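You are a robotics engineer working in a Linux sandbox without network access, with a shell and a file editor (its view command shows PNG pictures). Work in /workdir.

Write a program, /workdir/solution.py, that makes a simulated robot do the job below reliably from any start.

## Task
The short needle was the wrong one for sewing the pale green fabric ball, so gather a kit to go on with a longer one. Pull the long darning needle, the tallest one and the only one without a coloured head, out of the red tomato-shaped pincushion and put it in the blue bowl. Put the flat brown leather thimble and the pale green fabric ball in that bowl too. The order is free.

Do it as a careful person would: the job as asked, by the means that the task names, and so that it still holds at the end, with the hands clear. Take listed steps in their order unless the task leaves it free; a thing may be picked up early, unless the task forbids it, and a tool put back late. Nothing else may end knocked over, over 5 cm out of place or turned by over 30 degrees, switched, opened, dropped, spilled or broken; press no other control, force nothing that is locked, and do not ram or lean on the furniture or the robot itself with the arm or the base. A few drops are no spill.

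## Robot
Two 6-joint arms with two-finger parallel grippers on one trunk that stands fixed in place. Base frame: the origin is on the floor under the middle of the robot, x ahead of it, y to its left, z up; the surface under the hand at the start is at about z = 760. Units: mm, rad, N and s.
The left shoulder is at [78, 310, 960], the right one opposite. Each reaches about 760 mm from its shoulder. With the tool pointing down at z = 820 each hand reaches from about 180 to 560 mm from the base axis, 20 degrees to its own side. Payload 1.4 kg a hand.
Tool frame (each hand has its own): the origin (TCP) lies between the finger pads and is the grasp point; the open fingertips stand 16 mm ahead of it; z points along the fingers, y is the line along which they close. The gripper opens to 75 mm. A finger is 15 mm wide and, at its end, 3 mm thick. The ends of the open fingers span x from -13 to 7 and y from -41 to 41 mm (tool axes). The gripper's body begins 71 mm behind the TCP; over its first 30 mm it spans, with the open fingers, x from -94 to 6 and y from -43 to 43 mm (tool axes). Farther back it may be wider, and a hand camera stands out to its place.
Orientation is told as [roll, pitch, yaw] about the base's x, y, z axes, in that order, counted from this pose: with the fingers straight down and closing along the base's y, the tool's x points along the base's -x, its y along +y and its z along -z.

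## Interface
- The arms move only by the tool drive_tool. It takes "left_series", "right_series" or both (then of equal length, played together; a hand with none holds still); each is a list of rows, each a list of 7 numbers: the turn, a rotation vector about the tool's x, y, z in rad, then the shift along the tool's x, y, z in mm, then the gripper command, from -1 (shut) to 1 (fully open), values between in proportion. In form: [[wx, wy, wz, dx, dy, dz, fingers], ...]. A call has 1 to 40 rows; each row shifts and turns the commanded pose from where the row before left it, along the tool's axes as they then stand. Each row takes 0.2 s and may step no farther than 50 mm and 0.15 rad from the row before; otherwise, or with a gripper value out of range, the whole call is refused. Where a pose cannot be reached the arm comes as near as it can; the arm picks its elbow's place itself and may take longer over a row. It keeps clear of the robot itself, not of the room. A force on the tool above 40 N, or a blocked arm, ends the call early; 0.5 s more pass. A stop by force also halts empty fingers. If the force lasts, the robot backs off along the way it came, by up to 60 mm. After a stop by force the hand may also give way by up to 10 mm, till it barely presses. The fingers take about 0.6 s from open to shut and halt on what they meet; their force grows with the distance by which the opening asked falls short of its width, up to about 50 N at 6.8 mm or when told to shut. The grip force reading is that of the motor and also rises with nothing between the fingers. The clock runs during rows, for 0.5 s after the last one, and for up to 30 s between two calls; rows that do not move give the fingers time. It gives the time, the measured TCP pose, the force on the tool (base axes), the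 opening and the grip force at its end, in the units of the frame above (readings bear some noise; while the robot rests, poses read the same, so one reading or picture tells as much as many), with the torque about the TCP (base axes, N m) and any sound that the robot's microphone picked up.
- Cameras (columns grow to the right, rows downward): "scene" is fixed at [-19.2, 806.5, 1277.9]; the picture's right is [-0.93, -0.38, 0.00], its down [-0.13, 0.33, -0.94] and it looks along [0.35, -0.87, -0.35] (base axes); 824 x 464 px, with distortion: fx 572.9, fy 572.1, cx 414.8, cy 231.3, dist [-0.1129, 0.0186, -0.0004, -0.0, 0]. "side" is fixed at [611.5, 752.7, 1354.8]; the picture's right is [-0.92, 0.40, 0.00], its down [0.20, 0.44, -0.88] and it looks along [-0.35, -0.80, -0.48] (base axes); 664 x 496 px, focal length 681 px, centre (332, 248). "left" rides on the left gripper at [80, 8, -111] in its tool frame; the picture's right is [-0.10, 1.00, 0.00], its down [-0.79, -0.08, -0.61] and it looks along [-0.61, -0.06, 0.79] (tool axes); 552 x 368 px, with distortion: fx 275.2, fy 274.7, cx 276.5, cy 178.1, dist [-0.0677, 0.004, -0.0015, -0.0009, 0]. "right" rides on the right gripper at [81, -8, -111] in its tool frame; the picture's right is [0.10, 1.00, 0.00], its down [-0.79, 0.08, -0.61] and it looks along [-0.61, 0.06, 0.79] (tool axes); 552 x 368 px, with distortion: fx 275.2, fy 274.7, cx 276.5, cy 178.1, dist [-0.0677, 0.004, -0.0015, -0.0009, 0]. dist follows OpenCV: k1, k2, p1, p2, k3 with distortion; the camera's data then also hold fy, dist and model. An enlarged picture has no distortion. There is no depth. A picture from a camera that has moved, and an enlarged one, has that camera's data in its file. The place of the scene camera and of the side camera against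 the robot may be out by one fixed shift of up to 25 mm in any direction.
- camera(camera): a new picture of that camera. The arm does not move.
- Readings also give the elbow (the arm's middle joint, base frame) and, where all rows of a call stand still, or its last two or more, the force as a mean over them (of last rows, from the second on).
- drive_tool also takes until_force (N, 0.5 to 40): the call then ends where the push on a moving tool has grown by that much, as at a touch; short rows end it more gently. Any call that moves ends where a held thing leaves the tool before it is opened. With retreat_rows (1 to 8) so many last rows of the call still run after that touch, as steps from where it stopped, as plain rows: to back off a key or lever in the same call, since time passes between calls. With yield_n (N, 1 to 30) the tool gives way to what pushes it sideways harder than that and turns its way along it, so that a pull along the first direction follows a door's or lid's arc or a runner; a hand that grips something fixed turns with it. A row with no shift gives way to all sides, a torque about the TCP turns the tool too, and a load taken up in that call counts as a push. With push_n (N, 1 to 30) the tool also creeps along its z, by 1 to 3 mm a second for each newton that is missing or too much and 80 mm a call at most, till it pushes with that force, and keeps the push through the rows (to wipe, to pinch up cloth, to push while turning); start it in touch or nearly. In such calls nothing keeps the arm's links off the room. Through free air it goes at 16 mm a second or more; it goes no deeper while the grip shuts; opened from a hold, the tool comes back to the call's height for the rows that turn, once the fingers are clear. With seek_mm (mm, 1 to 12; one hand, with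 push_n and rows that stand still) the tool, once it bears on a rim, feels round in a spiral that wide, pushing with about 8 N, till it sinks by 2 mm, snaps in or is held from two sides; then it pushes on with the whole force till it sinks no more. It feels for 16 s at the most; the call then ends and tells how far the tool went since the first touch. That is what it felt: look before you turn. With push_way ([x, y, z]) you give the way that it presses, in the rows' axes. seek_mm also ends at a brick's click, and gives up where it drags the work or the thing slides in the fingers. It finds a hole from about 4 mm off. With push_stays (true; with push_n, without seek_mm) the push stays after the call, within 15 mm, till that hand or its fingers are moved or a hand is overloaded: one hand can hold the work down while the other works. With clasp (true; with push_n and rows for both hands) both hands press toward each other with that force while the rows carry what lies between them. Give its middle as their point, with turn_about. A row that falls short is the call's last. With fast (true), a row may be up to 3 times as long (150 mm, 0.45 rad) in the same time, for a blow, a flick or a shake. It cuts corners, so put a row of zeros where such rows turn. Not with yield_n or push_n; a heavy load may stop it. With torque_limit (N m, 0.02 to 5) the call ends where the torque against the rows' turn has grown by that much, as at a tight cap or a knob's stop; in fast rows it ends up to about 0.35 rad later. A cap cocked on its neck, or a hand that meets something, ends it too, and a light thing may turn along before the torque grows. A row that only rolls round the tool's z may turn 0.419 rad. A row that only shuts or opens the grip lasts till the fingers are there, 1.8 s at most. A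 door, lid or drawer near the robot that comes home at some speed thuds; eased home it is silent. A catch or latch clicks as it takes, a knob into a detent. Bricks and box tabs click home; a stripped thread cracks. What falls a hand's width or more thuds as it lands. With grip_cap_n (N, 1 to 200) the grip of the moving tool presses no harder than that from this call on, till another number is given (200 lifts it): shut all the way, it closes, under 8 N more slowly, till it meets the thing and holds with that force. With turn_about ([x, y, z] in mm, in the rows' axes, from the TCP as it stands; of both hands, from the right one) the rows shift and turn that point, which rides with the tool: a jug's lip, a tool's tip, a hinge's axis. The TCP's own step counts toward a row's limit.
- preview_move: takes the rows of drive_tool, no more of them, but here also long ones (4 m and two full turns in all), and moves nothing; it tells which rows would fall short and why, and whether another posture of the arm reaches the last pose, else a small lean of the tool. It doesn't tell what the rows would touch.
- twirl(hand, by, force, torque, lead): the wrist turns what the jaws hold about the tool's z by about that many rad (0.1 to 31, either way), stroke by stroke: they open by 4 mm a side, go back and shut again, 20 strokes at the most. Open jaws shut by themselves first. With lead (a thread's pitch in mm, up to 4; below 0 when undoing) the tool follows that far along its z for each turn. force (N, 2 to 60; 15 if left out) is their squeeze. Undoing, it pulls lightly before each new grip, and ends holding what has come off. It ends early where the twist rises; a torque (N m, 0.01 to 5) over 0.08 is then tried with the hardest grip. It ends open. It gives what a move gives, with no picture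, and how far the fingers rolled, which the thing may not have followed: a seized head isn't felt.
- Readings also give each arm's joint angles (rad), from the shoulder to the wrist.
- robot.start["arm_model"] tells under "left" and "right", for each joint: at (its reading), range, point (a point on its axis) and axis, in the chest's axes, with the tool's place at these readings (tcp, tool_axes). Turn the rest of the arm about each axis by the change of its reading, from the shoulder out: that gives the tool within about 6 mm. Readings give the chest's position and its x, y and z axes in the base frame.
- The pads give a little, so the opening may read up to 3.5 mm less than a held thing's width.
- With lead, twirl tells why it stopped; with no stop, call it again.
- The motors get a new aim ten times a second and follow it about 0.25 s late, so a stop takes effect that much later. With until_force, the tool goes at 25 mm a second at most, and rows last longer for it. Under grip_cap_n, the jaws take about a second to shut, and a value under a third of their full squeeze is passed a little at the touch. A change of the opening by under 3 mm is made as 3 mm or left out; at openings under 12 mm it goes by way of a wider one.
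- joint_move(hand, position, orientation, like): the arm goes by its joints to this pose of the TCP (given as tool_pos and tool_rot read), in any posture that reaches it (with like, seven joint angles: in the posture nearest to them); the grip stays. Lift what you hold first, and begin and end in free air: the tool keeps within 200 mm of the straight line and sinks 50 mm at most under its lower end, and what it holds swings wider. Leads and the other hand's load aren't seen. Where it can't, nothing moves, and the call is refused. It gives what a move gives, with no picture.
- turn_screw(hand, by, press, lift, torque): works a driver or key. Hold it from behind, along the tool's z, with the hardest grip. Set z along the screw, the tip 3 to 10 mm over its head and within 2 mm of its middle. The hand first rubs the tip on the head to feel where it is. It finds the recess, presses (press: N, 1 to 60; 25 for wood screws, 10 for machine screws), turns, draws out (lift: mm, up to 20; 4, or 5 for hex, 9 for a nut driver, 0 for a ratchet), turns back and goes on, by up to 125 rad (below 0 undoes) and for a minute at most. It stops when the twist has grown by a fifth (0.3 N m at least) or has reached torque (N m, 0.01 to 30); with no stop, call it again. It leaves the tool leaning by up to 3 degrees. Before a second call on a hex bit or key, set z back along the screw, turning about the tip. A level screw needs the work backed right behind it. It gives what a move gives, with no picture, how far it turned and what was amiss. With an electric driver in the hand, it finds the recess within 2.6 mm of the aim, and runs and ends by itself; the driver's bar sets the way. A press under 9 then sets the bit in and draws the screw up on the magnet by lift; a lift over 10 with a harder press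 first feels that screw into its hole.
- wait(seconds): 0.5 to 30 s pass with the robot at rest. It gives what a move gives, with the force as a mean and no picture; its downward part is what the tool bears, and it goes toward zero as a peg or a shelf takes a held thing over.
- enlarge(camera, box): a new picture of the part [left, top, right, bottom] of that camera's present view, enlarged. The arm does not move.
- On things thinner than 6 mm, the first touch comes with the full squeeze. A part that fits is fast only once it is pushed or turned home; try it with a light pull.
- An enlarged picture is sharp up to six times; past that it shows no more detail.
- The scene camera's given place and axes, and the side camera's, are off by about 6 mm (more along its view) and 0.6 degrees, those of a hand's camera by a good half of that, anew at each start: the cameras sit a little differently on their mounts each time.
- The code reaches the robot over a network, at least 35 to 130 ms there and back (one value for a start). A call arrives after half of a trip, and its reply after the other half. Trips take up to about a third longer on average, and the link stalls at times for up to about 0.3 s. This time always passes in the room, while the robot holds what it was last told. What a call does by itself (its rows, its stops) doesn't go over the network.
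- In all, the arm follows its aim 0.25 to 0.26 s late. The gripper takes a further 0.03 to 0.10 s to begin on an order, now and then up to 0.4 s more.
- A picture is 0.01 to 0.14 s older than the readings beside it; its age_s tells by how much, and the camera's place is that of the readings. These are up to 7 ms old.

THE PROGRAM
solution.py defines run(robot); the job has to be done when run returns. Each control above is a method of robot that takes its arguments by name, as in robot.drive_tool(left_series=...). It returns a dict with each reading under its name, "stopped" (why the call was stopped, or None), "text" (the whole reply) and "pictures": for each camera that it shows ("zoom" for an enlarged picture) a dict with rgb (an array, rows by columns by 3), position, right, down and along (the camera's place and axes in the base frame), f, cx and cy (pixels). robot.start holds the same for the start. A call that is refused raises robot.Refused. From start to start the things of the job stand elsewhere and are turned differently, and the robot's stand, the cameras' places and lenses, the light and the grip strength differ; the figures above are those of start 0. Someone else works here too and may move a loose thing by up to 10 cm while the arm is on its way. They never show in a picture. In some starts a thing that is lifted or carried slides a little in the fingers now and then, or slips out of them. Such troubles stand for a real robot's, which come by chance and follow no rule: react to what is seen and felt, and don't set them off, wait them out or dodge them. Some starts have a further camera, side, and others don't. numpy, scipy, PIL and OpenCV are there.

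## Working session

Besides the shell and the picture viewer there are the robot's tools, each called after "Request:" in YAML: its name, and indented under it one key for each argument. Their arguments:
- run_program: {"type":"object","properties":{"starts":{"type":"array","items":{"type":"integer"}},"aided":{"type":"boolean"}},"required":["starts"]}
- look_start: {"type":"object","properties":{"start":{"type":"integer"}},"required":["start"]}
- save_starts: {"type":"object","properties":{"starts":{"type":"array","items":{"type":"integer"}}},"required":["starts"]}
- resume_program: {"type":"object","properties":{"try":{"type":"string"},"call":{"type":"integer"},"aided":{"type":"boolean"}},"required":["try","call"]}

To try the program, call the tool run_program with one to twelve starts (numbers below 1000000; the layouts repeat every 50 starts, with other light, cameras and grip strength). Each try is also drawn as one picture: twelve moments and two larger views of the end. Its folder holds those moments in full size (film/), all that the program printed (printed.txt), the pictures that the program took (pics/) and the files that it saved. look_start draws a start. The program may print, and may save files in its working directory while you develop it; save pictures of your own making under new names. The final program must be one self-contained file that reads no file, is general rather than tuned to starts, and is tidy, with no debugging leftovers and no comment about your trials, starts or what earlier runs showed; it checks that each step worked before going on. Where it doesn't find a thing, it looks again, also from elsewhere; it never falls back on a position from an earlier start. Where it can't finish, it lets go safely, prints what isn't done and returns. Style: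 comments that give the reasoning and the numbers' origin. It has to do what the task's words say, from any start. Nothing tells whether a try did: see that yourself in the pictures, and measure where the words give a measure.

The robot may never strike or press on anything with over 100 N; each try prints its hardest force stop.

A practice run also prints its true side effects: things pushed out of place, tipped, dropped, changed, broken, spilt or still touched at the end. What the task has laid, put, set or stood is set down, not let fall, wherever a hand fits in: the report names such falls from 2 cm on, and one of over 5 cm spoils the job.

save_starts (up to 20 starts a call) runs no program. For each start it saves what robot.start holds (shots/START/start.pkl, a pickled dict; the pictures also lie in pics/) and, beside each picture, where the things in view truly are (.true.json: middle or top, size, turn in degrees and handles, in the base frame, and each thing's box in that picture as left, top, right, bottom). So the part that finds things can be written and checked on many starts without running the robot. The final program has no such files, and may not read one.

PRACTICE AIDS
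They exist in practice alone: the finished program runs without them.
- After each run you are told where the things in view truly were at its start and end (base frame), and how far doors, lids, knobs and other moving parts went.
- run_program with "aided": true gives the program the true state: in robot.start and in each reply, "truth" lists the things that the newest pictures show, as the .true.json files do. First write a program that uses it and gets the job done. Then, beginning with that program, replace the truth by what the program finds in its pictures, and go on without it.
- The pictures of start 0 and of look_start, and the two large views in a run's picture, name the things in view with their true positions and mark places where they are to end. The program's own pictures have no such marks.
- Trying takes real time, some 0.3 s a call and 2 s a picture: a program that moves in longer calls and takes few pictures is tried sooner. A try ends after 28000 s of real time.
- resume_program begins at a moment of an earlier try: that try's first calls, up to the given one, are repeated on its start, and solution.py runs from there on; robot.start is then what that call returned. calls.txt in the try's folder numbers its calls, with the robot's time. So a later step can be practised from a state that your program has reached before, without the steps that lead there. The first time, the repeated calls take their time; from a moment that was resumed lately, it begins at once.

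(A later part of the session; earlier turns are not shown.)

```bash
cd /workdir && ls && ls runs && wc -l src/*.py && cat src/a_head.py src/e_arm.py
```

```text
dev
pics
runs
shots
solution.py
src
start0
003_start0
004_start0
004_start1
004_start3
005_start0
006_start1
006_start12
006_start18
006_start21
006_start24
006_start4
006_start5
006_start9
007_start0
008_start1
008_start12
008_start2
008_start3
008_start4
008_start5
008_start6
008_start8
009_start2
010_start12
010_start2
010_start4
010_start5
  104 src/a_head.py
  176 src/b_view.py
  224 src/c_find.py
  114 src/d_needle.py
  138 src/e_arm.py
  114 src/f_plan.py
  356 src/g_job.py
 1226 total
"""Put the darning needle, the leather thimble and the fabric ball into the blue bowl.

The arms' readings are degrees off and the cameras sit loosely, so each hand first
calibrates itself from its own pictures, and every thing is measured again from close by
just before the hand goes for it. All lengths are in mm, in the base frame unless told.
"""
from collections import namedtuple
from itertools import combinations, product

import cv2
import numpy as np
from scipy.ndimage import correlate1d, map_coordinates
from scipy.optimize import least_squares, minimize
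from scipy.spatial.transform import Rotation

UP = np.array([0.0, 0.0, 1.0])
TABLE = 760.0                   # height of the table, from the robot's description
CLOTH = TABLE + 5               # top of the quilt and its mat, where nearly all texture is
WORK_AREA = (190, 720), (-480, 480)     # x and y range of the table that the hands can serve

# Measured sizes of the things.
BOWL_RADIUS, BOWL_DEPTH = 61.0, 43.0
BOWL_SECTION = (24, 34, 44, 52, 58), (6.5, 11, 19, 30, BOWL_DEPTH)     # inside: radius, height
BALL_RADIUS = 15.5
CUSHION_RADIUS, CUSHION_HEIGHT = 33.0, 44.0
THIMBLE_LENGTH, THIMBLE_WIDTH, THIMBLE_HEIGHT = 46.0, 25.0, 12.0
NEEDLE_LENGTH = 60.0
# What the hand keeps clear of: a radius, and the top over the thing's middle (pins included).
BULK = {"ball": (17, 16), "thimble": (17, 7), "pincushion": (36, 39), "needle": (0, 0)}

# A finger is a wedge. Its end lies 16 ahead of the TCP and is 11 wide; the edge on the
# camera's side runs straight back, the other one flares out by 0.85 per mm.
TIP_Z, TIP_X, FLARE = 16.0, 5.5, 0.85
FULL_OPENING = 75.0

# How each thing is taken: the opening (about 10 to spare on each side), the point of the tool
# frame that goes to the thing's middle, the squeeze in N, and the widths that mean a good hold.
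Grip = namedtuple("Grip", "opening hold force widths")
GRIPS = {"needle": Grip(18.0, np.array([0.0, 0.0, 7.0]), 200, (-1, 3)),
         "thimble": Grip(46.0, np.array([-1.0, 0.0, 10.0]), 20, (12, 31)),
         "ball": Grip(54.0, np.array([-4.0, 0.0, 3.0]), 20, (18, 37))}
NEEDLE_OVERLAP = 8.0    # of its top beyond the middle of the pads; the fingers then clear the pins
PULL = 70.0             # frees the needle (20 in the cushion) and lifts its point over the pins
TRAVEL = TABLE + 115    # an empty hand at this height clears all things, the needle too (80)
CARRY = 60.0            # lifts a thing over the bowl's rim with room for the arm's sag
LET_GO = 14.0           # how far the fingers open to release a thing


class Trouble(Exception):
    """A step did not work; the message says which."""


# ------------------------------------------------------------------------------ geometry

def unit(v):
    return v / np.linalg.norm(v, axis=-1, keepdims=True)


def turn(rotation_vector):
    return Rotation.from_rotvec(rotation_vector).as_matrix()


def turn_between(start, end):
    """Rotation vector, in base axes, that takes one attitude to another."""
    return Rotation.from_matrix(end @ np.swapaxes(start, -1, -2)).as_rotvec()


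def from_angles(roll_pitch_yaw):
    """Tool axes (as columns) for an orientation told the robot's way."""
    return Rotation.from_euler("xyz", roll_pitch_yaw).as_matrix() @ np.diag([-1.0, 1.0, -1.0])


def attitude(heading, tilt, roll=0.0):
    """Tool axes facing `heading`, the fingers swung forward from plumb by `tilt` (degrees)."""
    return from_angles(np.radians(np.stack(np.broadcast_arrays(roll, -tilt, heading), axis=-1)))


def compass(heading):
    angle = np.radians(heading)
    return np.stack([np.cos(angle), np.sin(angle), 0 * angle], axis=-1)


def bearing(v):
    return np.degrees(np.arctan2(v[1], v[0]))


def apart(a, b):
    """Horizontal distance."""
    return np.linalg.norm((np.asarray(a) - b)[..., :2], axis=-1)


def at_height(point, z):
    return np.array([point[0], point[1], z])


def finger_points(opening, side, backs=(0, 12, 24, 36, 48, 60, 75)):
    """Points on the edges of one finger in the tool frame, `backs` mm behind its end."""
    points = []
    for back in backs:
        thickness = np.interp(back, [0, 25, 75], [3, 7, 27])
        for x in np.linspace(TIP_X, -TIP_X - FLARE * back, 3):
            points += [(x, side * (opening / 2 + t), TIP_Z - back) for t in (0, thickness)]
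    return np.array(points)


# ------------------------------------------------------------------------------ the arms

class Arm:
    """One arm, spoken to in calibrated poses: `p` is its TCP and `R` its tool axes."""
    JOINTS = [0, 1, 3, 4, 5, 6]     # of the seven angles told, the third never moves

    def __init__(self, robot, side):
        self.robot, self.side = robot, side
        self.outward = 1 if side == "left" else -1
        self.skew, self.lift = np.eye(3), 0.0       # the readings' error, till it is measured
        self.calibrated, self.parked, self.empty_squeeze = False, False, 0.0
        self.read(robot.start)
        self.aim, self.opening = self.reading, FULL_OPENING

        self.first_picture = picture = robot.start["pictures"][side]
        axes = np.array([picture["right"], picture["down"], picture["along"]]).T
        self.camera_place = self.R.T @ (picture["position"] - self.p)
        self.camera_axes = self.R.T @ Rotation.from_matrix(axes).as_matrix()

        model, chest = robot.start["arm_model"][side], np.array(robot.start["chest position"])
        self.zero, self.ranges, self.pivots, self.joint_axes = (
            np.array(model[key])[self.JOINTS] for key in ("at", "range", "point", "axis"))
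        self.pivots = self.pivots + chest
        self.home = np.array(model["tcp"]) + chest, Rotation.from_matrix(np.array(model["tool_axes"]).T).as_matrix()

    def read(self, reply):
        self.reading = np.array(reply[f"{self.side}_tool_pos"]), from_angles(reply[f"{self.side}_tool_rot"])
        self.width, self.squeeze = reply[f"{self.side}_grip_width"], reply[f"{self.side}_grasp_force"]

    @property
    def p(self):
        return self.reading[0] + self.lift * UP

    @property
    def R(self):
        return self.skew @ self.reading[1]

    def facing(self, point):
        """Heading from the shoulder to a point."""
        return bearing(point - self.pivots[0])

    def reaches(self, places, attitudes, spare):
        """Which of these poses the arm reaches with so many mm to spare (damped least squares)."""
        places = places - self.lift * UP + spare * unit((places - self.pivots[0]) * [1, 1, 0])
        attitudes = self.skew.T @ attitudes
        low, high = (self.ranges + [0.06, -0.06]).T
        angles = np.tile(self.zero, (len(places), 1))
        for _ in range(25):
            rotation, offset, axes, pivots = np.tile(np.eye(3), (len(places), 1, 1)), 0.0, [], []
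            for axis, pivot, angle in zip(unit(self.joint_axes), self.pivots, (angles - self.zero).T):
                axes.append(rotation @ axis)
                pivots.append(rotation @ pivot + offset)
                rotation = rotation @ turn(angle[:, None] * axis)
                offset = pivots[-1] - rotation @ pivot
            tcp, axes = rotation @ self.home[0] + offset, np.array(axes)
            # A radian counts as 200 mm, about the hand's length.
            error = np.hstack([places - tcp, 200 * turn_between(rotation @ self.home[1], attitudes)])
            slopes = np.concatenate([np.cross(axes, tcp - pivots), 200 * axes], axis=2).transpose(1, 0, 2)
            step = np.linalg.solve(slopes @ slopes.transpose(0, 2, 1) + 25 * np.eye(6),
                                   slopes @ error[..., None])[..., 0]
            angles = np.clip(angles + step / np.maximum(1, np.abs(step).max(axis=1, keepdims=True) / 0.5), low, high)
        return np.linalg.norm(error, axis=1) < 1

    def play(self, rows, **options):
        """Run rows, with the fingers as last set. Returns why the call was stopped, if it was."""
        fingers = 2 * self.opening / FULL_OPENING - 1
        series = [[*map(float, row), fingers] for row in rows]
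        reply = self.robot.drive_tool(**{f"{self.side}_series": series}, **options)
        self.read(reply)
        self.parked = False
        # After a stop, a shortfall or a push the robot goes on from about where the tool is.
        if reply["stopped"] or "push_n" in options or any("out of reach" in key for key in reply):
            self.aim = self.reading
        return reply["stopped"]

    def drive(self, shift, rotation=np.zeros(3), speed=120.0):
        """Shift and turn the commanded pose, easing in and out: a sudden end sets the hand swaying."""
        seconds = max(np.linalg.norm(shift) / speed, np.linalg.norm(rotation) / 0.4)
        count = int(np.clip(np.ceil(seconds / 0.2) + 1, 2, 40))
        (place, axes), rows = self.aim, []
        for share in np.diff(-np.cos(np.linspace(0, np.pi, count + 1))) / 2:
            rows.append(np.r_[axes.T @ rotation, axes.T @ shift] * share)
            axes = turn(rotation * share) @ axes
        self.aim = place + shift, axes
        return self.play(rows)

    def move(self, place, axes=None, speed=120.0):
        """Go straight to a pose; friction leaves the tool a few mm short of it."""
        rotation = np.zeros(3) if axes is None else turn_between(self.aim[1], self.skew.T @ axes)
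        return self.drive(place - self.lift * UP - self.aim[0], rotation, speed)

    def creep(self, place, tolerance):
        """Go to a place exactly, by asking again for what the readings show to be missing."""
        for _ in range(4):
            if np.linalg.norm(place - self.p) < tolerance:
                break
            stopped = self.drive(place - self.p, speed=30)
            if stopped:
                return stopped
        return None

    def touch_down(self):
        """Sink till something bears the hand, up to about 30 mm.

        Joint friction swings the force reading by 10 N, so a stop on force would often come
        in free air; the robot's own pressing allows for the friction.
        """
        return self.play(np.zeros((10, 6)), push_n=2, push_way=(-self.R[2]).tolist())

    def grip(self, opening, force=200):
        self.opening = opening
        return self.play(np.zeros((4, 6)), grip_cap_n=force)

    def rest(self):
        """Let the hand come to rest; its sway blurs the camera's place but hardly shows in the readings."""
        self.read(self.robot.wait(seconds=0.5))

    def look(self):
        self.rest()
        return View(self.robot.camera(camera=self.side)["pictures"][self.side], self)

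    def look_closely(self, middle, half_width):
        """An enlarged picture that takes in `half_width` mm to each side of a point."""
        self.rest()
        whole = View(self.first_picture, self)
        size = np.array(whole.rgb.shape[1::-1])
        half = size / 2 * np.clip(2 * half_width * whole.scale(middle) / size[0], 0.2, 0.95)
        centre = np.clip(whole.pixels(middle), half, size - half)
        box = np.r_[centre - half, centre + half].round().astype(int).tolist()
        return View(self.robot.enlarge(camera=self.side, box=box)["pictures"]["zoom"], self)

    def recalibrate(self, views, doubt_degrees, doubt_height):
        """Correct the views, and with them the arm's idea of its readings' error."""
        correction = adjust_views(views, doubt_degrees, doubt_height)
        if correction:
            self.skew, self.lift = correction[0] @ self.skew, self.lift + correction[1]
        return correction is not None
```

```bash
cd /workdir && cat src/f_plan.py
```

```text
# ------------------------------------------------------------------------------ planning poses

def hand_points(opening):
    """Points on the outside of the fingers, the gripper's body and the camera (tool frame)."""
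    body = list(product((6, -44, -94), (-43, 0, 43), (-71, -101)))
    camera = list(product((60, 105), (-30, 30), (-90, -130)))
    return np.vstack([finger_points(opening, 1), finger_points(opening, -1), body, camera])


def relief(things, points, margin):
    """Height of the table, or of the things on it widened by `margin`, under each point."""
    heights = np.full(points.shape[:-1], TABLE)
    for name, thing in things.items():
        distance = apart(points, thing.place)
        if name == "bowl":
            radius, top = BOWL_RADIUS, TABLE + np.interp(distance + margin, *BOWL_SECTION)
        else:
            radius, top = BULK[name][0], thing.place[2] + BULK[name][1]
        heights = np.where(distance < radius + margin, np.maximum(heights, top), heights)
    return heights


def lowest_poses(things, spots, attitudes, points, margin=4.0):
    """For each attitude, the TCP over its spot at which the first of the tool's points lands."""
    placed = spots[:, None] + points @ attitudes.transpose(0, 2, 1)
    return spots + (relief(things, placed, margin) - placed[..., 2]).max(axis=1, keepdims=True) * UP


def cheapest_reachable(arm, places, attitudes, costs, hover):
    """The cheapest pose that the arm reaches both as it is and `hover` (a vector) from it.

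    An arm stretched to its last 35 mm moves jerkily, which counts 8 against a pose.
    """
    best, order = (np.inf, None), np.argsort(costs)
    for batch in np.array_split(order, len(order) // 200 + 1):
        if costs[batch[0]] >= best[0]:
            break
        just, easily = (arm.reaches(places[batch], attitudes[batch], spare)
                        & arm.reaches(places[batch] + hover, attitudes[batch], spare) for spare in (8, 35))
        totals = np.where(just, costs[batch] + 8 * ~easily, np.inf)
        if totals.min() < best[0]:
            index = batch[totals.argmin()]
            best = totals.min(), (places[index], attitudes[index])
    return best[1]


def plan_look(arm, place):
    """A pose above the things that points at a place, which then shows clear of the fingers."""
    tilts = np.arange(0, 51, 5)
    attitudes = attitude(arm.facing(place), tilts)
    fingers = attitudes[:, :, 2]
    places = place + fingers * (TRAVEL + 15 - place[2]) / fingers[:, 2:]
    return cheapest_reachable(arm, places, attitudes, 0.2 * np.abs(tilts - 10), 0.0)


def plan_pick(arm, name, thing, others):
    """The pose for taking a thing off the table, its fingertips level and clear of the others."""
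    facing = arm.facing(thing.place)
    swings, tilts = np.mgrid[-110:111:5, 0:46:5].reshape(2, -1)
    askew = np.abs((facing + swings - thing.heading + 90) % 180 - 90) * (name != "ball")
    attitudes = attitude(facing + swings, tilts)
    spots = thing.place - attitudes @ GRIPS[name].hold
    hand = hand_points(GRIPS[name].opening)
    places = lowest_poses({}, spots, attitudes, hand)
    in_the_way = lowest_poses(others, spots, attitudes, hand)[:, 2] - places[:, 2]
    # Tilted by 20 degrees the wedge of a finger stands upright, which takes the least room.
    costs = np.abs(tilts - (0 if name == "needle" else 20)) + 0.15 * np.abs(swings) + 2 * askew + 10 * in_the_way
    return cheapest_reachable(arm, places, attitudes, np.where(askew < 30, costs, np.inf), CARRY * UP)


def plan_needle_grip(arm, top, up, things):
    """The pose with the needle's top flat between the pads and the fingers across it.

    The more the needle stands off from the fingers, the flatter it can be laid down later.
    """
    swings, angles = np.mgrid[-60:61:10, 20:61:5].reshape(2, -1)
    ahead = compass(arm.facing(top) + swings)
    ahead = unit(ahead - (ahead @ up)[:, None] * up)
    cos, sin = np.cos(np.radians(angles))[:, None], np.sin(np.radians(angles))[:, None]
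    x, z = -sin * up - cos * ahead, -cos * up + sin * ahead
    attitudes = np.stack([x, np.cross(z, x), z], axis=-1)
    places = top - NEEDLE_OVERLAP * up - attitudes @ GRIPS["needle"].hold
    tilts = np.degrees(np.arccos(-z[:, 2]))
    clear = lowest_poses(things, places, attitudes, hand_points(GRIPS["needle"].opening), 10)[:, 2] < places[:, 2]
    # Beyond 45 degrees of tilt the camera hangs as low as the fingertips.
    costs = np.where(clear & (tilts < 45), -angles + 0.2 * np.abs(swings) + 0.5 * tilts, np.inf)
    return cheapest_reachable(arm, places, attitudes, costs, (PULL + 10) * up)


def plan_set_down(arm, outline, middle, things):
    """The pose that brings a held outline lowest near `middle`, with room to open the fingers."""
    facing = arm.facing(middle)
    swings, tilts, rolls = np.mgrid[-110:111:10, -20:51:10, -30:31:10].reshape(3, -1)
    shifts = np.vstack([np.zeros(3), *(r * compass(np.arange(0, 360, 45)) for r in (8, 16))])
    attitudes = np.repeat(attitude(facing + swings, tilts, rolls), len(shifts), axis=0)
    held = outline.mean(axis=0)
    spots = middle + np.tile(shifts, (len(swings), 1)) - attitudes @ held
    places = lowest_poses(things, spots, attitudes, np.vstack([outline, hand_points(arm.width + LET_GO)]))
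    turns = np.degrees(np.linalg.norm(turn_between(arm.R, attitudes), axis=1))
    slants = np.degrees(np.arccos(np.minimum(-attitudes[:, 2, 2], 1)))
    costs = (places + attitudes @ held)[:, 2] + 0.04 * turns + 0.1 * np.maximum(slants - 25, 0)
    costs = np.where(turns < 150, costs, np.inf).reshape(-1, len(shifts))
    lowest = np.arange(len(costs)) * len(shifts) + costs.argmin(axis=1)
    return cheapest_reachable(arm, places[lowest], attitudes[lowest], costs.min(axis=1), CARRY * UP)


def outline_of(name, thing):
    """Points on the outside of a thing as it lies."""
    if name == "ball":
        return thing.place + BALL_RADIUS * unit(np.array([d for d in product((-1.0, 0, 1), repeat=3) if any(d)]))
    if name == "thimble":
        return thimble_shape(thing.place, thing.heading)
    return thing.place + np.linspace(-0.5, 0.5, 7)[:, None] * NEEDLE_LENGTH * compass(thing.heading)
```

```bash
cd /workdir && cat src/g_job.py; cat dev/tail.py dev/build.sh dev/notes.sh dev/calls.py
```

```text
# ------------------------------------------------------------------------------ the job

# Places to look from, for the left hand (the right one mirrors them): x, y, z, heading, tilt.
# The survey's three face the quilt alike and lie well apart, as the calibration needs.
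SURVEY = (300, 170, 1000, -10, 10), (380, 150, 970, -10, 25), (350, 40, 980, -20, 20)
SEARCH = ((240, 190, 950, -10, 0), (260, 30, 950, -35, 0), (320, 320, 950, 0, 10),
          (430, 240, 930, 0, 25), (430, 60, 930, -25, 30))
PARK = 270, 400, 990, 0, 0
CLEARLY = 0.35          # a finder's score for a thing seen from close by; look-alikes stay below
ATTEMPTS = 6

Load = namedtuple("Load", "arm name outline")       # a held thing; the outline is in the tool frame


def best_sightings(name, views):
    """Different places where the views show a thing, the best agreed first."""
    seen = [list(FINDERS[name](view)) for view in views]

    def agreement(sighting):
        return sighting.score * (1 + sighting.whole) + sum(
            max((s.score for s in others if apart(s.place, sighting.place) < 20), default=0) for others in seen)

    return distinct(sum(seen, []), agreement)


class Job:
    def __init__(self, robot):
        self.arms = [Arm(robot, side) for side in ("left", "right")]
        self.things = {}            # the latest sighting of each thing, by name
        self.load = None
        self.needle_lost_at = None  # set once the needle is known to be out of the pincushion

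    # -------------------------------------------------------------------------- getting about

    def holding(self):
        """Whether the load is still between the fingers."""
        arm, name, outline = self.load
        if name != "needle":
            return GRIPS[name].widths[0] < arm.width < GRIPS[name].widths[1]
        # The fingers read shut on a needle too, but they squeeze some 7 N harder than on nothing.
        return arm.squeeze > arm.empty_squeeze + 3 or self.needle_shows(arm, outline)

    def check(self, stopped):
        """To be called on the result of each move."""
        if self.load and not self.holding():
            arm, name, _ = self.load
            self.load = None
            self.things[name] = Sighting(at_height(arm.p, TABLE + BULK[name][1]), 0.0)
            raise Trouble(f"the {name} is not in the fingers")
        if stopped:
            raise Trouble(stopped)

    def travel(self, arm, place, axes):
        """Move above the things, first straight up if the hand is down among them."""
        if arm.p[2] < TRAVEL - 15:
            self.check(arm.move(at_height(arm.p, TRAVEL)))
        if not self.load:
            arm.opening = FULL_OPENING
        self.check(arm.move(place, axes))

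    def visit(self, arm, x, y, z, heading, tilt):
        self.travel(arm, np.array([x, y * arm.outward, z]), attitude(heading * arm.outward, tilt))

    def park(self, arm):
        if not arm.parked:
            self.visit(arm, *PARK)
            arm.parked = True

    def take_turn(self, arm):
        """Make way for this arm, and calibrate it if it has not worked yet."""
        for other in self.arms:
            if other is not arm:
                self.park(other)
        if not arm.calibrated:
            self.calibrate(arm)

    def look_from(self, arm, outlooks):
        views = []
        for outlook in outlooks:
            self.visit(arm, *outlook)
            views.append(arm.look())
        return views

    def calibrate(self, arm):
        """Measure the errors of the camera's mount and of the readings, and note what is in view."""
        views = self.look_from(arm, SURVEY)
        offset = find_camera_offset(views)
        if offset is not None:
            arm.camera_place = arm.camera_place + offset
            for view in views:
                view.eye = view.eye + view.tool @ offset
        ok = arm.recalibrate(views, doubt_degrees=4, doubt_height=8)
        note("skew", arm.side, ok, np.degrees(turn_between(np.eye(3), arm.skew)), arm.lift, "offset", offset)
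        arm.grip(0.0)
        arm.empty_squeeze, arm.calibrated = arm.squeeze, True
        for name in FINDERS:
            found = best_sightings(name, views)
            note("survey", name, [(s.place, s.score) for s in found[:3]])
            if found and found[0].score > 0.5 and name not in self.things:
                self.things[name] = found[0]

    def handiest(self, *places):
        """The loaded arm, or else the one with the shorter way to the farthest of these places."""
        if self.load:
            return self.load.arm
        return min(self.arms, key=lambda arm: max(apart(place, arm.pivots[0]) for place in places))

    # -------------------------------------------------------------------------- finding

    def sight(self, arm, name, near):
        """Take a picture from where the hand is, and note the thing if it shows clearly near a place."""
        if name == "needle":
            found = find_lying_needle(arm.look_closely(near, 80), near, 100)
        else:
            found = [s for s in best_sightings(name, [arm.look()]) if apart(s.place, near) < 140]
            note("sight", name, [(s.place, s.score, s.heading, s.whole) for s in found[:3]])
            found = next((s for s in found if s.score > CLEARLY), None)
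        if found:
            self.things[name] = found
        return found

    def inspect(self, arm, name, place):
        """Look at a place from close above, and again if the thing lies off to one side."""
        for _ in range(3):
            pose = plan_look(arm, place)
            if pose is None:
                return None
            self.take_turn(arm)
            self.travel(arm, *pose)
            thing = self.sight(arm, name, place)
            if thing is None or (thing.whole and apart(thing.place, place) < 35):
                break
            place = thing.place
        return thing

    def leads(self, name):
        """Places worth a close look: where the thing was last, then what wider searches show."""
        if name in self.things:
            last = self.things[name].place
            yield last
            if name == "needle":    # too fine to show from afar, but it does not roll far
                yield from (last + 70 * compass(heading) for heading in range(0, 360, 60))
                return
        for outlooks, arm in product((SURVEY, SEARCH), [self.load.arm] if self.load else self.arms[::-1]):
            self.take_turn(arm)
            yield from (s.place for s in best_sightings(name, self.look_from(arm, outlooks))[:2])

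    def locate(self, name):
        """Find a thing; returns the arm that is to deal with it, now above it."""
        for place in self.leads(name):
            arm = self.handiest(place, self.things["bowl"].place) if "bowl" in self.things else self.handiest(place)
            if self.inspect(arm, name, place):
                return arm
        raise Trouble(f"the {name} is nowhere to be seen")

    def others(self, *names):
        return {name: thing for name, thing in self.things.items() if name not in names}

    def in_bowl(self, arm, name):
        """Look into the bowl for a thing."""
        if not self.inspect(arm, "bowl", self.things["bowl"].place):
            arm = self.locate("bowl")
        bowl = self.things["bowl"].place
        if name == "needle":
            floor = at_height(bowl, TABLE + BOWL_SECTION[1][0] + 1)
            found = find_lying_needle(arm.look_closely(floor, 75), floor, 40)
        else:
            found = find_in_bowl(arm.look(), bowl, name)
        if found:
            self.things[name] = found
        return found is not None

    # -------------------------------------------------------------------------- taking

    def pick_up(self, arm, name):
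        """Take a thing off the table."""
        grip = GRIPS[name]
        for _ in range(4):
            thing = self.things[name]
            pose = plan_pick(arm, name, thing, self.others(name))
            if pose is None:
                raise Trouble(f"the {name} is out of reach")
            place, axes = pose
            self.travel(arm, at_height(place, TRAVEL - 10), axes)
            self.check(arm.move(place + CARRY * UP, speed=60))
            # Seen with the hand already turned, most of the readings' error drops out of the aim.
            seen = self.sight(arm, name, thing.place)
            if seen is None:
                raise Trouble(f"the {name} is no longer where it was")
            if seen.whole and apart(seen.place, thing.place) < 15 and abs((seen.heading - thing.heading + 90) % 180 - 90) < 15:
                break
        place = place + seen.place - thing.place
        arm.opening = grip.opening
        self.check(arm.move(place + 30 * UP, speed=50) or arm.creep(place + 12 * UP, 2.5) or arm.touch_down())
        note("touch", name, arm.p - place)
        if abs(arm.p[2] - place[2]) > 10:
            raise Trouble(f"the fingers did not get down beside the {name}")
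        arm.lift += place[2] - arm.p[2]     # the table gives a truer height than the pictures
        arm.grip(0.0, grip.force)
        note("grip", name, arm.width, arm.squeeze, arm.p - place)
        self.load = Load(arm, name, (outline_of(name, self.things.pop(name)) - place) @ arm.R)
        self.check(arm.move(arm.p + CARRY * UP, speed=50))

    def measure_needle(self, arm):
        """The standing needle's top and direction, from enlarged pictures taken 50 mm apart."""
        cushion = self.things["pincushion"].place
        heading = arm.facing(cushion)
        middle, views = at_height(cushion, TRAVEL + 10) - 20 * compass(heading), []
        for aside in (50, 0, -50):
            self.travel(arm, middle + aside * compass(heading + 90), attitude(heading, 30))
            views.append(arm.look_closely(cushion + 30 * UP, 70))
        ok = arm.recalibrate(views, doubt_degrees=2, doubt_height=6)
        note("skew", arm.side, ok, np.degrees(turn_between(np.eye(3), arm.skew)), arm.lift)
        needle = find_standing_needle(views, cushion)
        note("needle", needle)
        if needle is None:
            raise Trouble("the pictures show no needle in the pincushion")
        return needle

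    def pull_needle(self, arm):
        """Take the needle by its top and draw it out along its own line."""
        top, up = self.measure_needle(arm)
        pose = plan_needle_grip(arm, top, up, self.others("pincushion"))
        if pose is None:
            raise Trouble("the needle is out of reach")
        place, axes = pose
        self.travel(arm, place + 55 * up, axes)
        arm.opening = GRIPS["needle"].opening
        self.check(arm.move(place + 28 * up, speed=30))
        # One more look, now from the side and with the hand turned as it will grip.
        view = arm.look_closely(top - 5 * up, 45)
        clearness, end = find_shaft(view, top - 28 * up, top - 4 * up, view.axes[:, 0], play=10)
        note("shaft", clearness, (end - top) @ axes, "tilt", np.degrees(np.arccos(-axes[2, 2])), bearing(axes[:, 2]))
        if clearness < 0.5 or np.linalg.norm(end - top) > 14:
            raise Trouble("the needle is no longer where it was")
        place = place + end - top
        self.check(arm.drive(place + 8 * up - arm.p, speed=30) or arm.creep(place, 1.2))
        note("at needle", (arm.p - place) @ axes)
        arm.grip(0.0, GRIPS["needle"].force)
        note("squeeze", arm.squeeze, arm.empty_squeeze)
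        outline = (end - np.linspace(0, NEEDLE_LENGTH, 7)[:, None] * up - arm.p) @ arm.R * [1, 0, 1]
        self.load = Load(arm, "needle", outline)
        self.check(arm.drive((PULL + 10) * up, speed=25))       # 10 go into turning the friction round
        note("pulled", (arm.p - place - PULL * up) @ axes, arm.squeeze, self.needle_shows(arm, outline))

    def needle_shows(self, arm, outline):
        """Whether the hand's camera sees the needle standing out from the fingertips."""
        needle = arm.p + outline @ arm.R.T
        point = max(needle[[0, -1]], key=lambda end: end @ arm.R[:, 0])     # the end on the camera's side
        root = needle[np.abs(outline[:, 0] - TIP_X - 3).argmin()]
        view = arm.look_closely((root + point) / 2, 45)
        clearness, _ = find_shaft(view, root, root + 0.7 * (point - root), arm.R[:, 1], play=3)
        note("in hand", clearness)
        return clearness > 0.5

    def take(self, name):
        if name == "needle" and "needle" not in self.things:
            self.pull_needle(self.locate("pincushion"))
        else:
            self.pick_up(self.locate(name), name)

    # -------------------------------------------------------------------------- putting

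    def bring_over(self, middle):
        """Carry the load to just above the rim's height over a place; returns the pose to go down to."""
        arm, _, outline = self.load
        pose = plan_set_down(arm, outline, middle, self.things)
        if pose is None:
            return None
        place, axes = pose
        lowest = (np.vstack([outline, hand_points(arm.width)]) @ axes[2]).min()
        hover = at_height(place, TABLE + CARRY - lowest)
        if arm.p[2] > hover[2] + 20:        # from over the pincushion: clear its pins first
            self.check(arm.move(at_height(hover, arm.p[2]), axes, speed=80))
        self.check(arm.move(hover, axes, speed=80))
        return place

    def lower(self, place):
        arm = self.load.arm
        self.check(arm.move(place + 30 * UP, speed=40) or arm.drive(place + 14 * UP - arm.p, speed=30))

    def release(self):
        """Set the load down on whatever is under it, open a little and draw back."""
        arm, name, outline = self.load
        before = arm.p
        arm.touch_down()
        note("down", name, arm.p - before, "middle z", (arm.p + arm.R @ outline.mean(axis=0))[2], arm.width, arm.squeeze)
        self.load = None
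        self.things[name] = Sighting(arm.p + arm.R @ outline.mean(axis=0), 0.0)
        arm.grip(arm.width + LET_GO)
        self.check(arm.move(arm.p + CARRY * UP, speed=50))

    def lay_aside(self):
        """Lay the load on free table in the middle, where both hands reach."""
        spots = np.array([(x, y, TABLE) for x in (380, 420, 460) for y in range(-160, 161, 20)], float)
        free = relief(self.things, spots, 60) == TABLE
        place = self.bring_over(spots[np.argmin(np.abs(spots[:, 1]) + 1000 * ~free)])
        if place is not None:
            self.lower(place)
        self.release()

    def put_in_bowl(self):
        arm, name, _ = self.load
        for _ in range(4):
            bowl = self.things["bowl"]
            place = self.bring_over(bowl.place)
            if place is None:
                self.lay_aside()
                raise Trouble(f"the {arm.side} hand does not reach the bowl")
            seen = self.sight(arm, "bowl", bowl.place)
            if seen is None:
                self.locate("bowl")
            elif apart(seen.place, bowl.place) < 20:
                place = place + seen.place - bowl.place
                note("set down", name, place - seen.place, "axes z", arm.R[:, 2], "x", arm.R[:, 0])
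                self.lower(place)
                if bowl_shows(arm.look(), seen.place):
                    return self.release()
                self.check(arm.move(place + CARRY * UP, speed=50))
        raise Trouble("the bowl does not stay in view")

    # -------------------------------------------------------------------------- the whole

    def bring(self, name):
        """Get one thing into the bowl, starting over after each mishap; returns whether it is there."""
        for attempt in range(ATTEMPTS):
            try:
                self.take_turn(self.load.arm if self.load else self.arms[name != "needle"])
                if "bowl" not in self.things:
                    self.locate("bowl")
                bowl = self.things["bowl"].place
                if not self.load and name in self.things and apart(self.things[name].place, bowl) < 2 * BOWL_RADIUS \
                        and self.in_bowl(self.handiest(bowl), name):
                    return True
                if not self.load:
                    self.take(name)
                arm = self.load.arm
                self.put_in_bowl()
                if self.in_bowl(arm, name):
                    return True
                raise Trouble("it does not show in the bowl")
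            except Trouble as trouble:
                print(f"{name}, attempt {attempt + 1}: {trouble}")
                note("TROUBLE", name, trouble)
        if self.load:
            self.lay_aside()
        return False


def run(robot):
    job = Job(robot)
    missing = [name for name in ("needle", "thimble", "ball") if not job.bring(name)]
    for arm in job.arms:
        job.park(arm)
    print(f"Not in the bowl: {', '.join(missing)}." if missing else "All three things are in the bowl.")


# ---- dev only
import pickle, time, traceback
np.set_printoptions(suppress=True, precision=1, linewidth=220)
NOTES = []
def _fmt(a):
    if isinstance(a, (float, np.floating)): return f"{a:.2f}"
    if isinstance(a, (list, tuple)): return "(" + " ".join(_fmt(x) for x in a) + ")"
    return str(a)
def note(*a): NOTES.append(f"[{len(LOG[0].log) - 1}] " + " ".join(_fmt(x) for x in a))
LOG = []
class Logged:
    def __init__(s, robot): s._r = robot; s.start = robot.start; s.Refused = robot.Refused; s.log = [('start', {}, s.pack(robot.start))]
    def pack(s, r):
        r = dict(r); r['pictures'] = {k: {**v, 'rgb': cv2.imencode('.png', v['rgb'])[1]} for k, v in r.get('pictures', {}).items()}; return r
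    def __getattr__(s, n):
        def f(**kw):
            r = getattr(s._r, n)(**kw); s.log.append((n, kw, s.pack(r)))
            if r.get('stopped') or any('out of reach' in k for k in r): note('!!', (r.get('stopped') or '')[:75], [k for k in r if 'out of reach' in k])
            ex = [k for k in r if 'sound' in k or 'hear' in k]
            if ex: note('sound', [r[k] for k in ex])
            return r
        return f
_run, _View = run, View
VIEWS = []
class View(_View):
    def __init__(s, picture, arm):
        super().__init__(picture, arm)
        if picture is not arm.first_picture: VIEWS.append((len(LOG[0].log) - 1, {k: v for k, v in s.__dict__.items() if k != 'rgb'}))
def run(robot):
    LOG[:] = [Logged(robot)]; NOTES.clear(); VIEWS.clear()
    try: _run(LOG[0])
    except Exception:
        print(traceback.format_exc()[-700:]); raise
    finally:
        pickle.dump(LOG[0].log, open('log.pkl', 'wb')); pickle.dump(VIEWS, open('views.pkl', 'wb')); open('notes.txt', 'w').write("\n".join(NOTES) + "\n")
#!/bin/bash
# build.sh dev|final
cd /workdir
if [ "$1" = final ]; then cat src/[a-z]_*.py | grep -v '^ *note(' > solution.py; else cat src/[a-z]_*.py dev/tail.py > solution.py; fi
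python3 -c "import ast;ast.parse(open('solution.py').read())" && wc -l solution.py
#!/bin/bash
# notes.sh pattern runs...
p="$1"; shift
for r in "$@"; do echo "== $r"; grep -E "$p" /workdir/runs/$r/notes.txt | sed -E 's/stopped in row ([0-9]+) \((left|right) hand\): the force on the tool changed.*as the tool got/TOUCH\1/; s/stopped in row ([0-9]+) \((left|right) hand\): the force on the tool changed[a-z ]*/TOUCH\1/' | grep -v '!! TOUCH' | cut -c1-190; done
import sys,pickle,numpy as np
log=pickle.load(open(f'/workdir/runs/{sys.argv[1]}/log.pkl','rb'))
for i in range(int(sys.argv[2]),min(len(log),int(sys.argv[3])+1)):
    n,k,r=log[i]
    if n=='drive_tool':
        s='left' if 'left_series' in k else 'right'; rows=np.array(k[s+'_series'])
        print(i,s[0],r['t'],len(rows),'sum',rows[:,3:6].sum(0).round(1),'pos',r[s+'_tool_pos'],'F',r[s+'_force'],'w',r[s+'_grip_width'],r[s+'_grasp_force'],(r['stopped'] or '')[:70])
    else: print(i,n)
```

```bash
cd /workdir && for r in 010_start2 010_start4; do echo == $r; cut -c1-200 runs/$r/notes.txt; cat runs/$r/printed.txt | tail -12; done; ls runs/010_start2
```

```text
== 010_start2
[10] skew left True [ 0.6 -3.3  0.1] 2.72 offset [-1.6 -1.6 -0.7]
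[11] survey ball (([427.  -68.8 775.5] 1.15))
[11] survey pincushion (([561.6 207.8 782. ] 0.84))
[11] survey thimble (([ 484.3 -208.6  766. ] 0.92) ([428.1 -53.7 766. ] 0.09))
[11] survey bowl (([398.3 103.2 803. ] 0.82))
[14] sight pincushion (([567.1 204.  782. ] 1.16 0.00 True))
[23] skew left True [ 1.8 -2.7  0.1] 3.71
[23] needle ([585.3 231.1 839.5] [0.1 0.3 0.9])
[27] shaft 0.93 [ 2.4 -3.1  1.2] tilt 44.41 33.68
[29] at needle [-0.4 -0.2  0.1]
[30] squeeze 44.80 40.40
[33] in hand 0.89
[33] pulled [6.8 3.8 5.6] 44.50 True
[37] sight bowl (([402.3  97.2 803. ] 0.99 0.00 True))
[37] set down needle [14.3 16.9 -9.6] axes z [-0.1 -0.1 -1. ] x [-0.6 -0.8  0.2]
[41] bowl shows 124 1.00
[42] down needle [  0.2  -2.4 -10.6] middle z 783.61 0.00 44.30
[48] sight bowl (([400.4 104.8 803. ] 0.95 0.00 True))
[50] lying needle 0.87 [405.1 102.9 767.5] 46.69 4
[60] skew right True [-0.9 -0.9 -6.1] -4.24 offset [ 6.  -2.8 -0.8]
[61] survey ball (([438.5 -80.6 775.5] 1.17))
[61] survey pincushion (([571.2 194.5 782. ] 0.72))
[61] survey thimble (([ 500.3 -230.7  766. ] 0.98) ([431.9 -61.9 766. ] 0.15) ([ 680.4 -422.4  766. ] 0.23))
[61] survey bowl (([410.4  94.  803. ] 0.92))
[64] sight thimble (([ 494.7 -230.6  766. ] 0.95 -144.46 True))
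[68] sight thimble (([ 496.  -233.1  766. ] 0.74 -144.58 True))
[71] touch thimble [-0.2 -0.8 -2.1]
[72] grip thimble 18.50 17.80 [ 3.2 -1.5 -0.1]
[76] sight bowl (([410.8 106.5 803. ] 0.72 0.00 True))
[76] set down thimble [ -6.   -4.8 -19.2] axes z [ 0.3  0.2 -0.9] x [-0.7 -0.6 -0.3]
[80] bowl shows 120 0.94
[81] down thimble [  2.9   2.3 -10.2] middle z 777.05 18.50 17.60
[87] sight bowl (([414.6 106.  803. ] 0.91 0.00 True))
[89] in bowl thimble 838.95
[93] sight ball (([429.  -67.1 775.5] 1.04 0.00 True))
[97] sight ball (([429.8 -68.2 775.5] 1.00 0.00 True))
[101] touch ball [-0.5 -2.4  1. ]
[102] grip ball 25.70 15.20 [ 2.9 -1.6 -0.5]
[106] sight bowl (([385.4 182.3 803. ] 0.81 0.00 False))
[109] sight bowl (([364.8 254.2 803. ] 0.83 0.00 False))
[112] sight bowl (([344.3 320.  803. ] 0.54 0.00 False))
[115] sight bowl (([322.5 380.5 803. ] 0.56 0.00 False))
[115] TROUBLE ball the bowl does not stay in view
[118] sight bowl (([302.5 433.  803. ] 0.80 0.00 False))
[121] sight bowl (([289.4 436.6 803. ] 0.09 0.00 True))
[122] sound (thud, thud)
[125] sight bowl ()
[149] TROUBLE ball the bowl is nowhere to be seen
[153] sight bowl ()
[157] sight bowl ()
[181] TROUBLE ball the bowl is nowhere to be seen
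[185] sight bowl ()
[189] sight bowl ()
[213] TROUBLE ball the bowl is nowhere to be seen
[217] sight bowl ()
[221] sight bowl ()
[245] TROUBLE ball the bowl is nowhere to be seen
[249] sight bowl ()
[253] sight bowl ()
[277] TROUBLE ball the bowl is nowhere to be seen
[282] down ball [-0.2 -0.8 -7. ] middle z 780.43 24.00 17.40
ball, attempt 1: the bowl does not stay in view
ball, attempt 2: the bowl is nowhere to be seen
ball, attempt 3: the bowl is nowhere to be seen
ball, attempt 4: the bowl is nowhere to be seen
ball, attempt 5: the bowl is nowhere to be seen
ball, attempt 6: the bowl is nowhere to be seen
Not in the bowl: ball.
== 010_start4
[10] skew left True [ 0.5 -1.8  0.8] 2.18 offset [-5.2  1.   0.7]
[11] survey ball (([ 431.5 -127.5  775.5] 1.08))
[11] survey pincushion (([566.1 153.8 782. ] 1.11))
[11] survey thimble (([ 549.1 -175.   766. ] 0.94) ([459.6  39.4 766. ] 0.13))
[11] survey bowl (([486.6  -1.2 803. ] 0.82))
[14] sight pincushion (([569.7 153.4 782. ] 1.15 0.00 True))
[23] skew left True [ 0.6 -1.3  0.8] 3.62
[23] needle ([591.  178.5 840.5] [0.2 0.3 0.9])
[27] shaft 0.97 [-0.   0.2  0. ] tilt 44.43 16.71
[32] at needle [ 1.2 -0.1  1.2]
[33] squeeze 47.90 42.00
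[36] in hand 0.94
[36] pulled [4.9 2.8 2.6] 48.00 True
[40] sight bowl (([488.4  -5.9 803. ] 0.92 0.00 True))
[40] set down needle [ 6.  19.5 -9.6] axes z [ 0.1 -0.2 -1. ] x [-0.4 -0.9  0.2]
[44] bowl shows 121 1.00
[45] down needle [  3.6  -4.3 -11.3] middle z 781.85 0.00 47.90
[51] sight bowl (([495.5   2.2 803. ] 0.93 0.00 True))
[53] lying needle 0.99 [499.9   2.7 767.5] 79.24 7
[63] skew right True [ 0.4 -0.7 -0.7] 2.59 offset [-1.   0.9 -1.1]
[64] survey ball (([ 438.6 -129.5  775.5] 1.15))
[64] survey pincushion (([579.2 160.  782. ] 0.87))
[64] survey thimble (([ 560.4 -184.1  766. ] 0.90) ([716.7 380.7 766. ] 0.28))
[64] survey bowl (([508.8   5.9 803. ] 0.82))
[67] sight thimble (([ 556.1 -179.8  766. ] 0.79 257.64 True))
[71] sight thimble (([ 554.8 -178.6  766. ] 0.83 262.00 True))
[74] touch thimble [-0.2  0.3  3.3]
[75] grip thimble 19.10 16.10 [-0.1 -0.1  0.1]
[79] sight bowl (([484.   48.1 803. ] 0.29 0.00 True))
[83] sight bowl (([488.8  53.6 803. ] 0.15 0.00 True))
[95] sight bowl (([490.2  46.9 803. ] 0.62 0.00 True) ([603.5 -34.4 803. ] 0.08 0.00 True))
[99] sight bowl (([486.9  49.3 803. ] 0.65 0.00 True))
[99] set down thimble [ -7.3  -6.  -19.3] axes z [ 0.4  0.3 -0.9] x [-0.7 -0.5 -0.5]
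[103] bowl shows 126 0.92
[104] down thimble [  1.4   1.6 -12.9] middle z 777.79 18.80 15.90
[110] sight bowl (([490.3  49.8 803. ] 0.84 0.00 True))
[112] in bowl thimble 902.57
[115] sight ball (([ 433.2 -130.4  775.5] 1.06 0.00 True))
[119] sight ball (([ 431.6 -130.2  775.5] 1.10 0.00 True))
[122] touch ball [-0.3 -0.7  0.1]
[123] grip ball 25.10 16.00 [-0.2  0.8 -0.2]
[127] sight bowl (([485.7  48.  803. ] 0.63 0.00 True))
[127] set down ball [ 11.5  -2.1 -10.2] axes z [ 0.4  0.3 -0.9] x [-0.8 -0.3 -0.5]
[131] bowl shows 140 0.88
[132] down ball [  3.6   3.3 -16. ] middle z 795.33 24.40 16.30
[138] sight bowl (([489.9  49.4 803. ] 0.84 0.00 True))
[140] in bowl ball 871.13
All three things are in the bowl.
calls.txt
film
film.png
log.pkl
notes.txt
pics
printed.txt
solution.py
views.pkl
```

```bash
cd /workdir && python3 dev/calls.py 010_start2 97 122; echo; python3 dev/calls.py 010_start4 72 81
```

```text
97 camera
98 l 154.3 5 sum [ 8.6  1.4 28.8] pos [423.6, -65.9, 800.4] F [-0.3, 0.2, 3.5] w 54.0 0.1 
99 l 155.7 4 sum [ 3.8  3.6 14.6] pos [424.6, -66.6, 784.4] F [-4.0, 3.9, 2.3] w 54.0 0.0 
100 l 156.7 2 sum [-0.4  2.5 -0.9] pos [425.2, -66.2, 784.5] F [-0.3, -0.5, 1.1] w 54.0 0.0 
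101 l 159.4 10 sum [0. 0. 0.] pos [425.9, -67.3, 774.2] F [-0.9, 0.8, 5.6] w 54.0 0.0 
102 l 161.8 4 sum [0. 0. 0.] pos [429.3, -66.5, 773.7] F [2.5, -1.1, 3.8] w 25.7 15.2 
103 l 163.8 7 sum [-21.5  -0.7 -55.6] pos [425.2, -60.8, 807.0] F [1.5, -1.6, -2.4] w 24.7 16.2 
104 l 167.7 13 sum [146.3  95.7 -33.3] pos [395.3, 105.9, 816.6] F [4.5, -3.4, -1.0] w 24.7 16.0 
105 wait
106 camera
107 l 171.5 6 sum [65.7 39.7  2.6] pos [382.0, 183.7, 820.4] F [1.7, -1.5, -1.5] w 24.0 18.2 
108 wait
109 camera
110 l 175.2 6 sum [67.3 30.9 10.6] pos [362.2, 255.6, 820.8] F [4.2, -1.9, -0.1] w 24.0 18.0 
111 wait
112 camera
113 l 178.9 6 sum [61.7 29.   9.8] pos [341.6, 321.1, 822.4] F [-1.1, -0.8, 1.3] w 24.0 18.0 
114 wait
115 camera
116 l 182.7 6 sum [57.4 27.3  9.3] pos [320.9, 381.0, 824.2] F [4.4, -1.6, -0.2] w 24.0 17.7 
117 wait
118 camera
119 l 186.3 5 sum [49.5 25.2  8. ] pos [295.2, 434.4, 824.7] F [3.0, -1.2, -0.3] w 24.0 18.3 
120 wait
121 camera
122 l 188.8 3 sum [  9.9  -5.8 -35.7] pos [291.8, 433.5, 859.2] F [0.4, -0.8, -2.7] w 24.0 18.0 

72 r 104.9 5 sum [11.6  1.2 27.7] pos [556.6, -183.7, 812.4] F [5.4, 0.9, 1.0] w 45.8 0.1 
73 r 106.7 6 sum [11.3  2.5 23.6] pos [553.3, -183.5, 784.7] F [6.6, 0.8, 0.0] w 45.8 0.1 
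74 r 109.3 10 sum [0. 0. 0.] pos [553.6, -183.3, 777.5] F [2.5, -0.5, 4.5] w 45.8 1.0 
75 r 112.5 4 sum [0. 0. 0.] pos [553.7, -183.7, 777.6] F [5.0, 0.7, 3.3] w 19.1 16.1 
76 r 114.8 8 sum [-24.7  -0.7 -54.8] pos [548.7, -185.2, 816.7] F [-5.3, -0.7, -1.6] w 18.8 16.3 
77 r 118.9 13 sum [-150.6   80.4   53.1] pos [497.4, -15.4, 830.5] F [2.3, 0.8, -0.5] w 18.8 15.9 
78 wait
79 camera
80 r 121.8 3 sum [ -9.5  -3.4 -34.3] pos [493.6, -18.5, 855.5] F [-0.1, -1.1, -1.3] w 18.8 17.1 
81 r 124.7 12 sum [  6.9  22.5 -20.7] pos [467.5, -17.3, 872.8] F [1.4, 0.5, -0.8] w 18.8 16.3 
```

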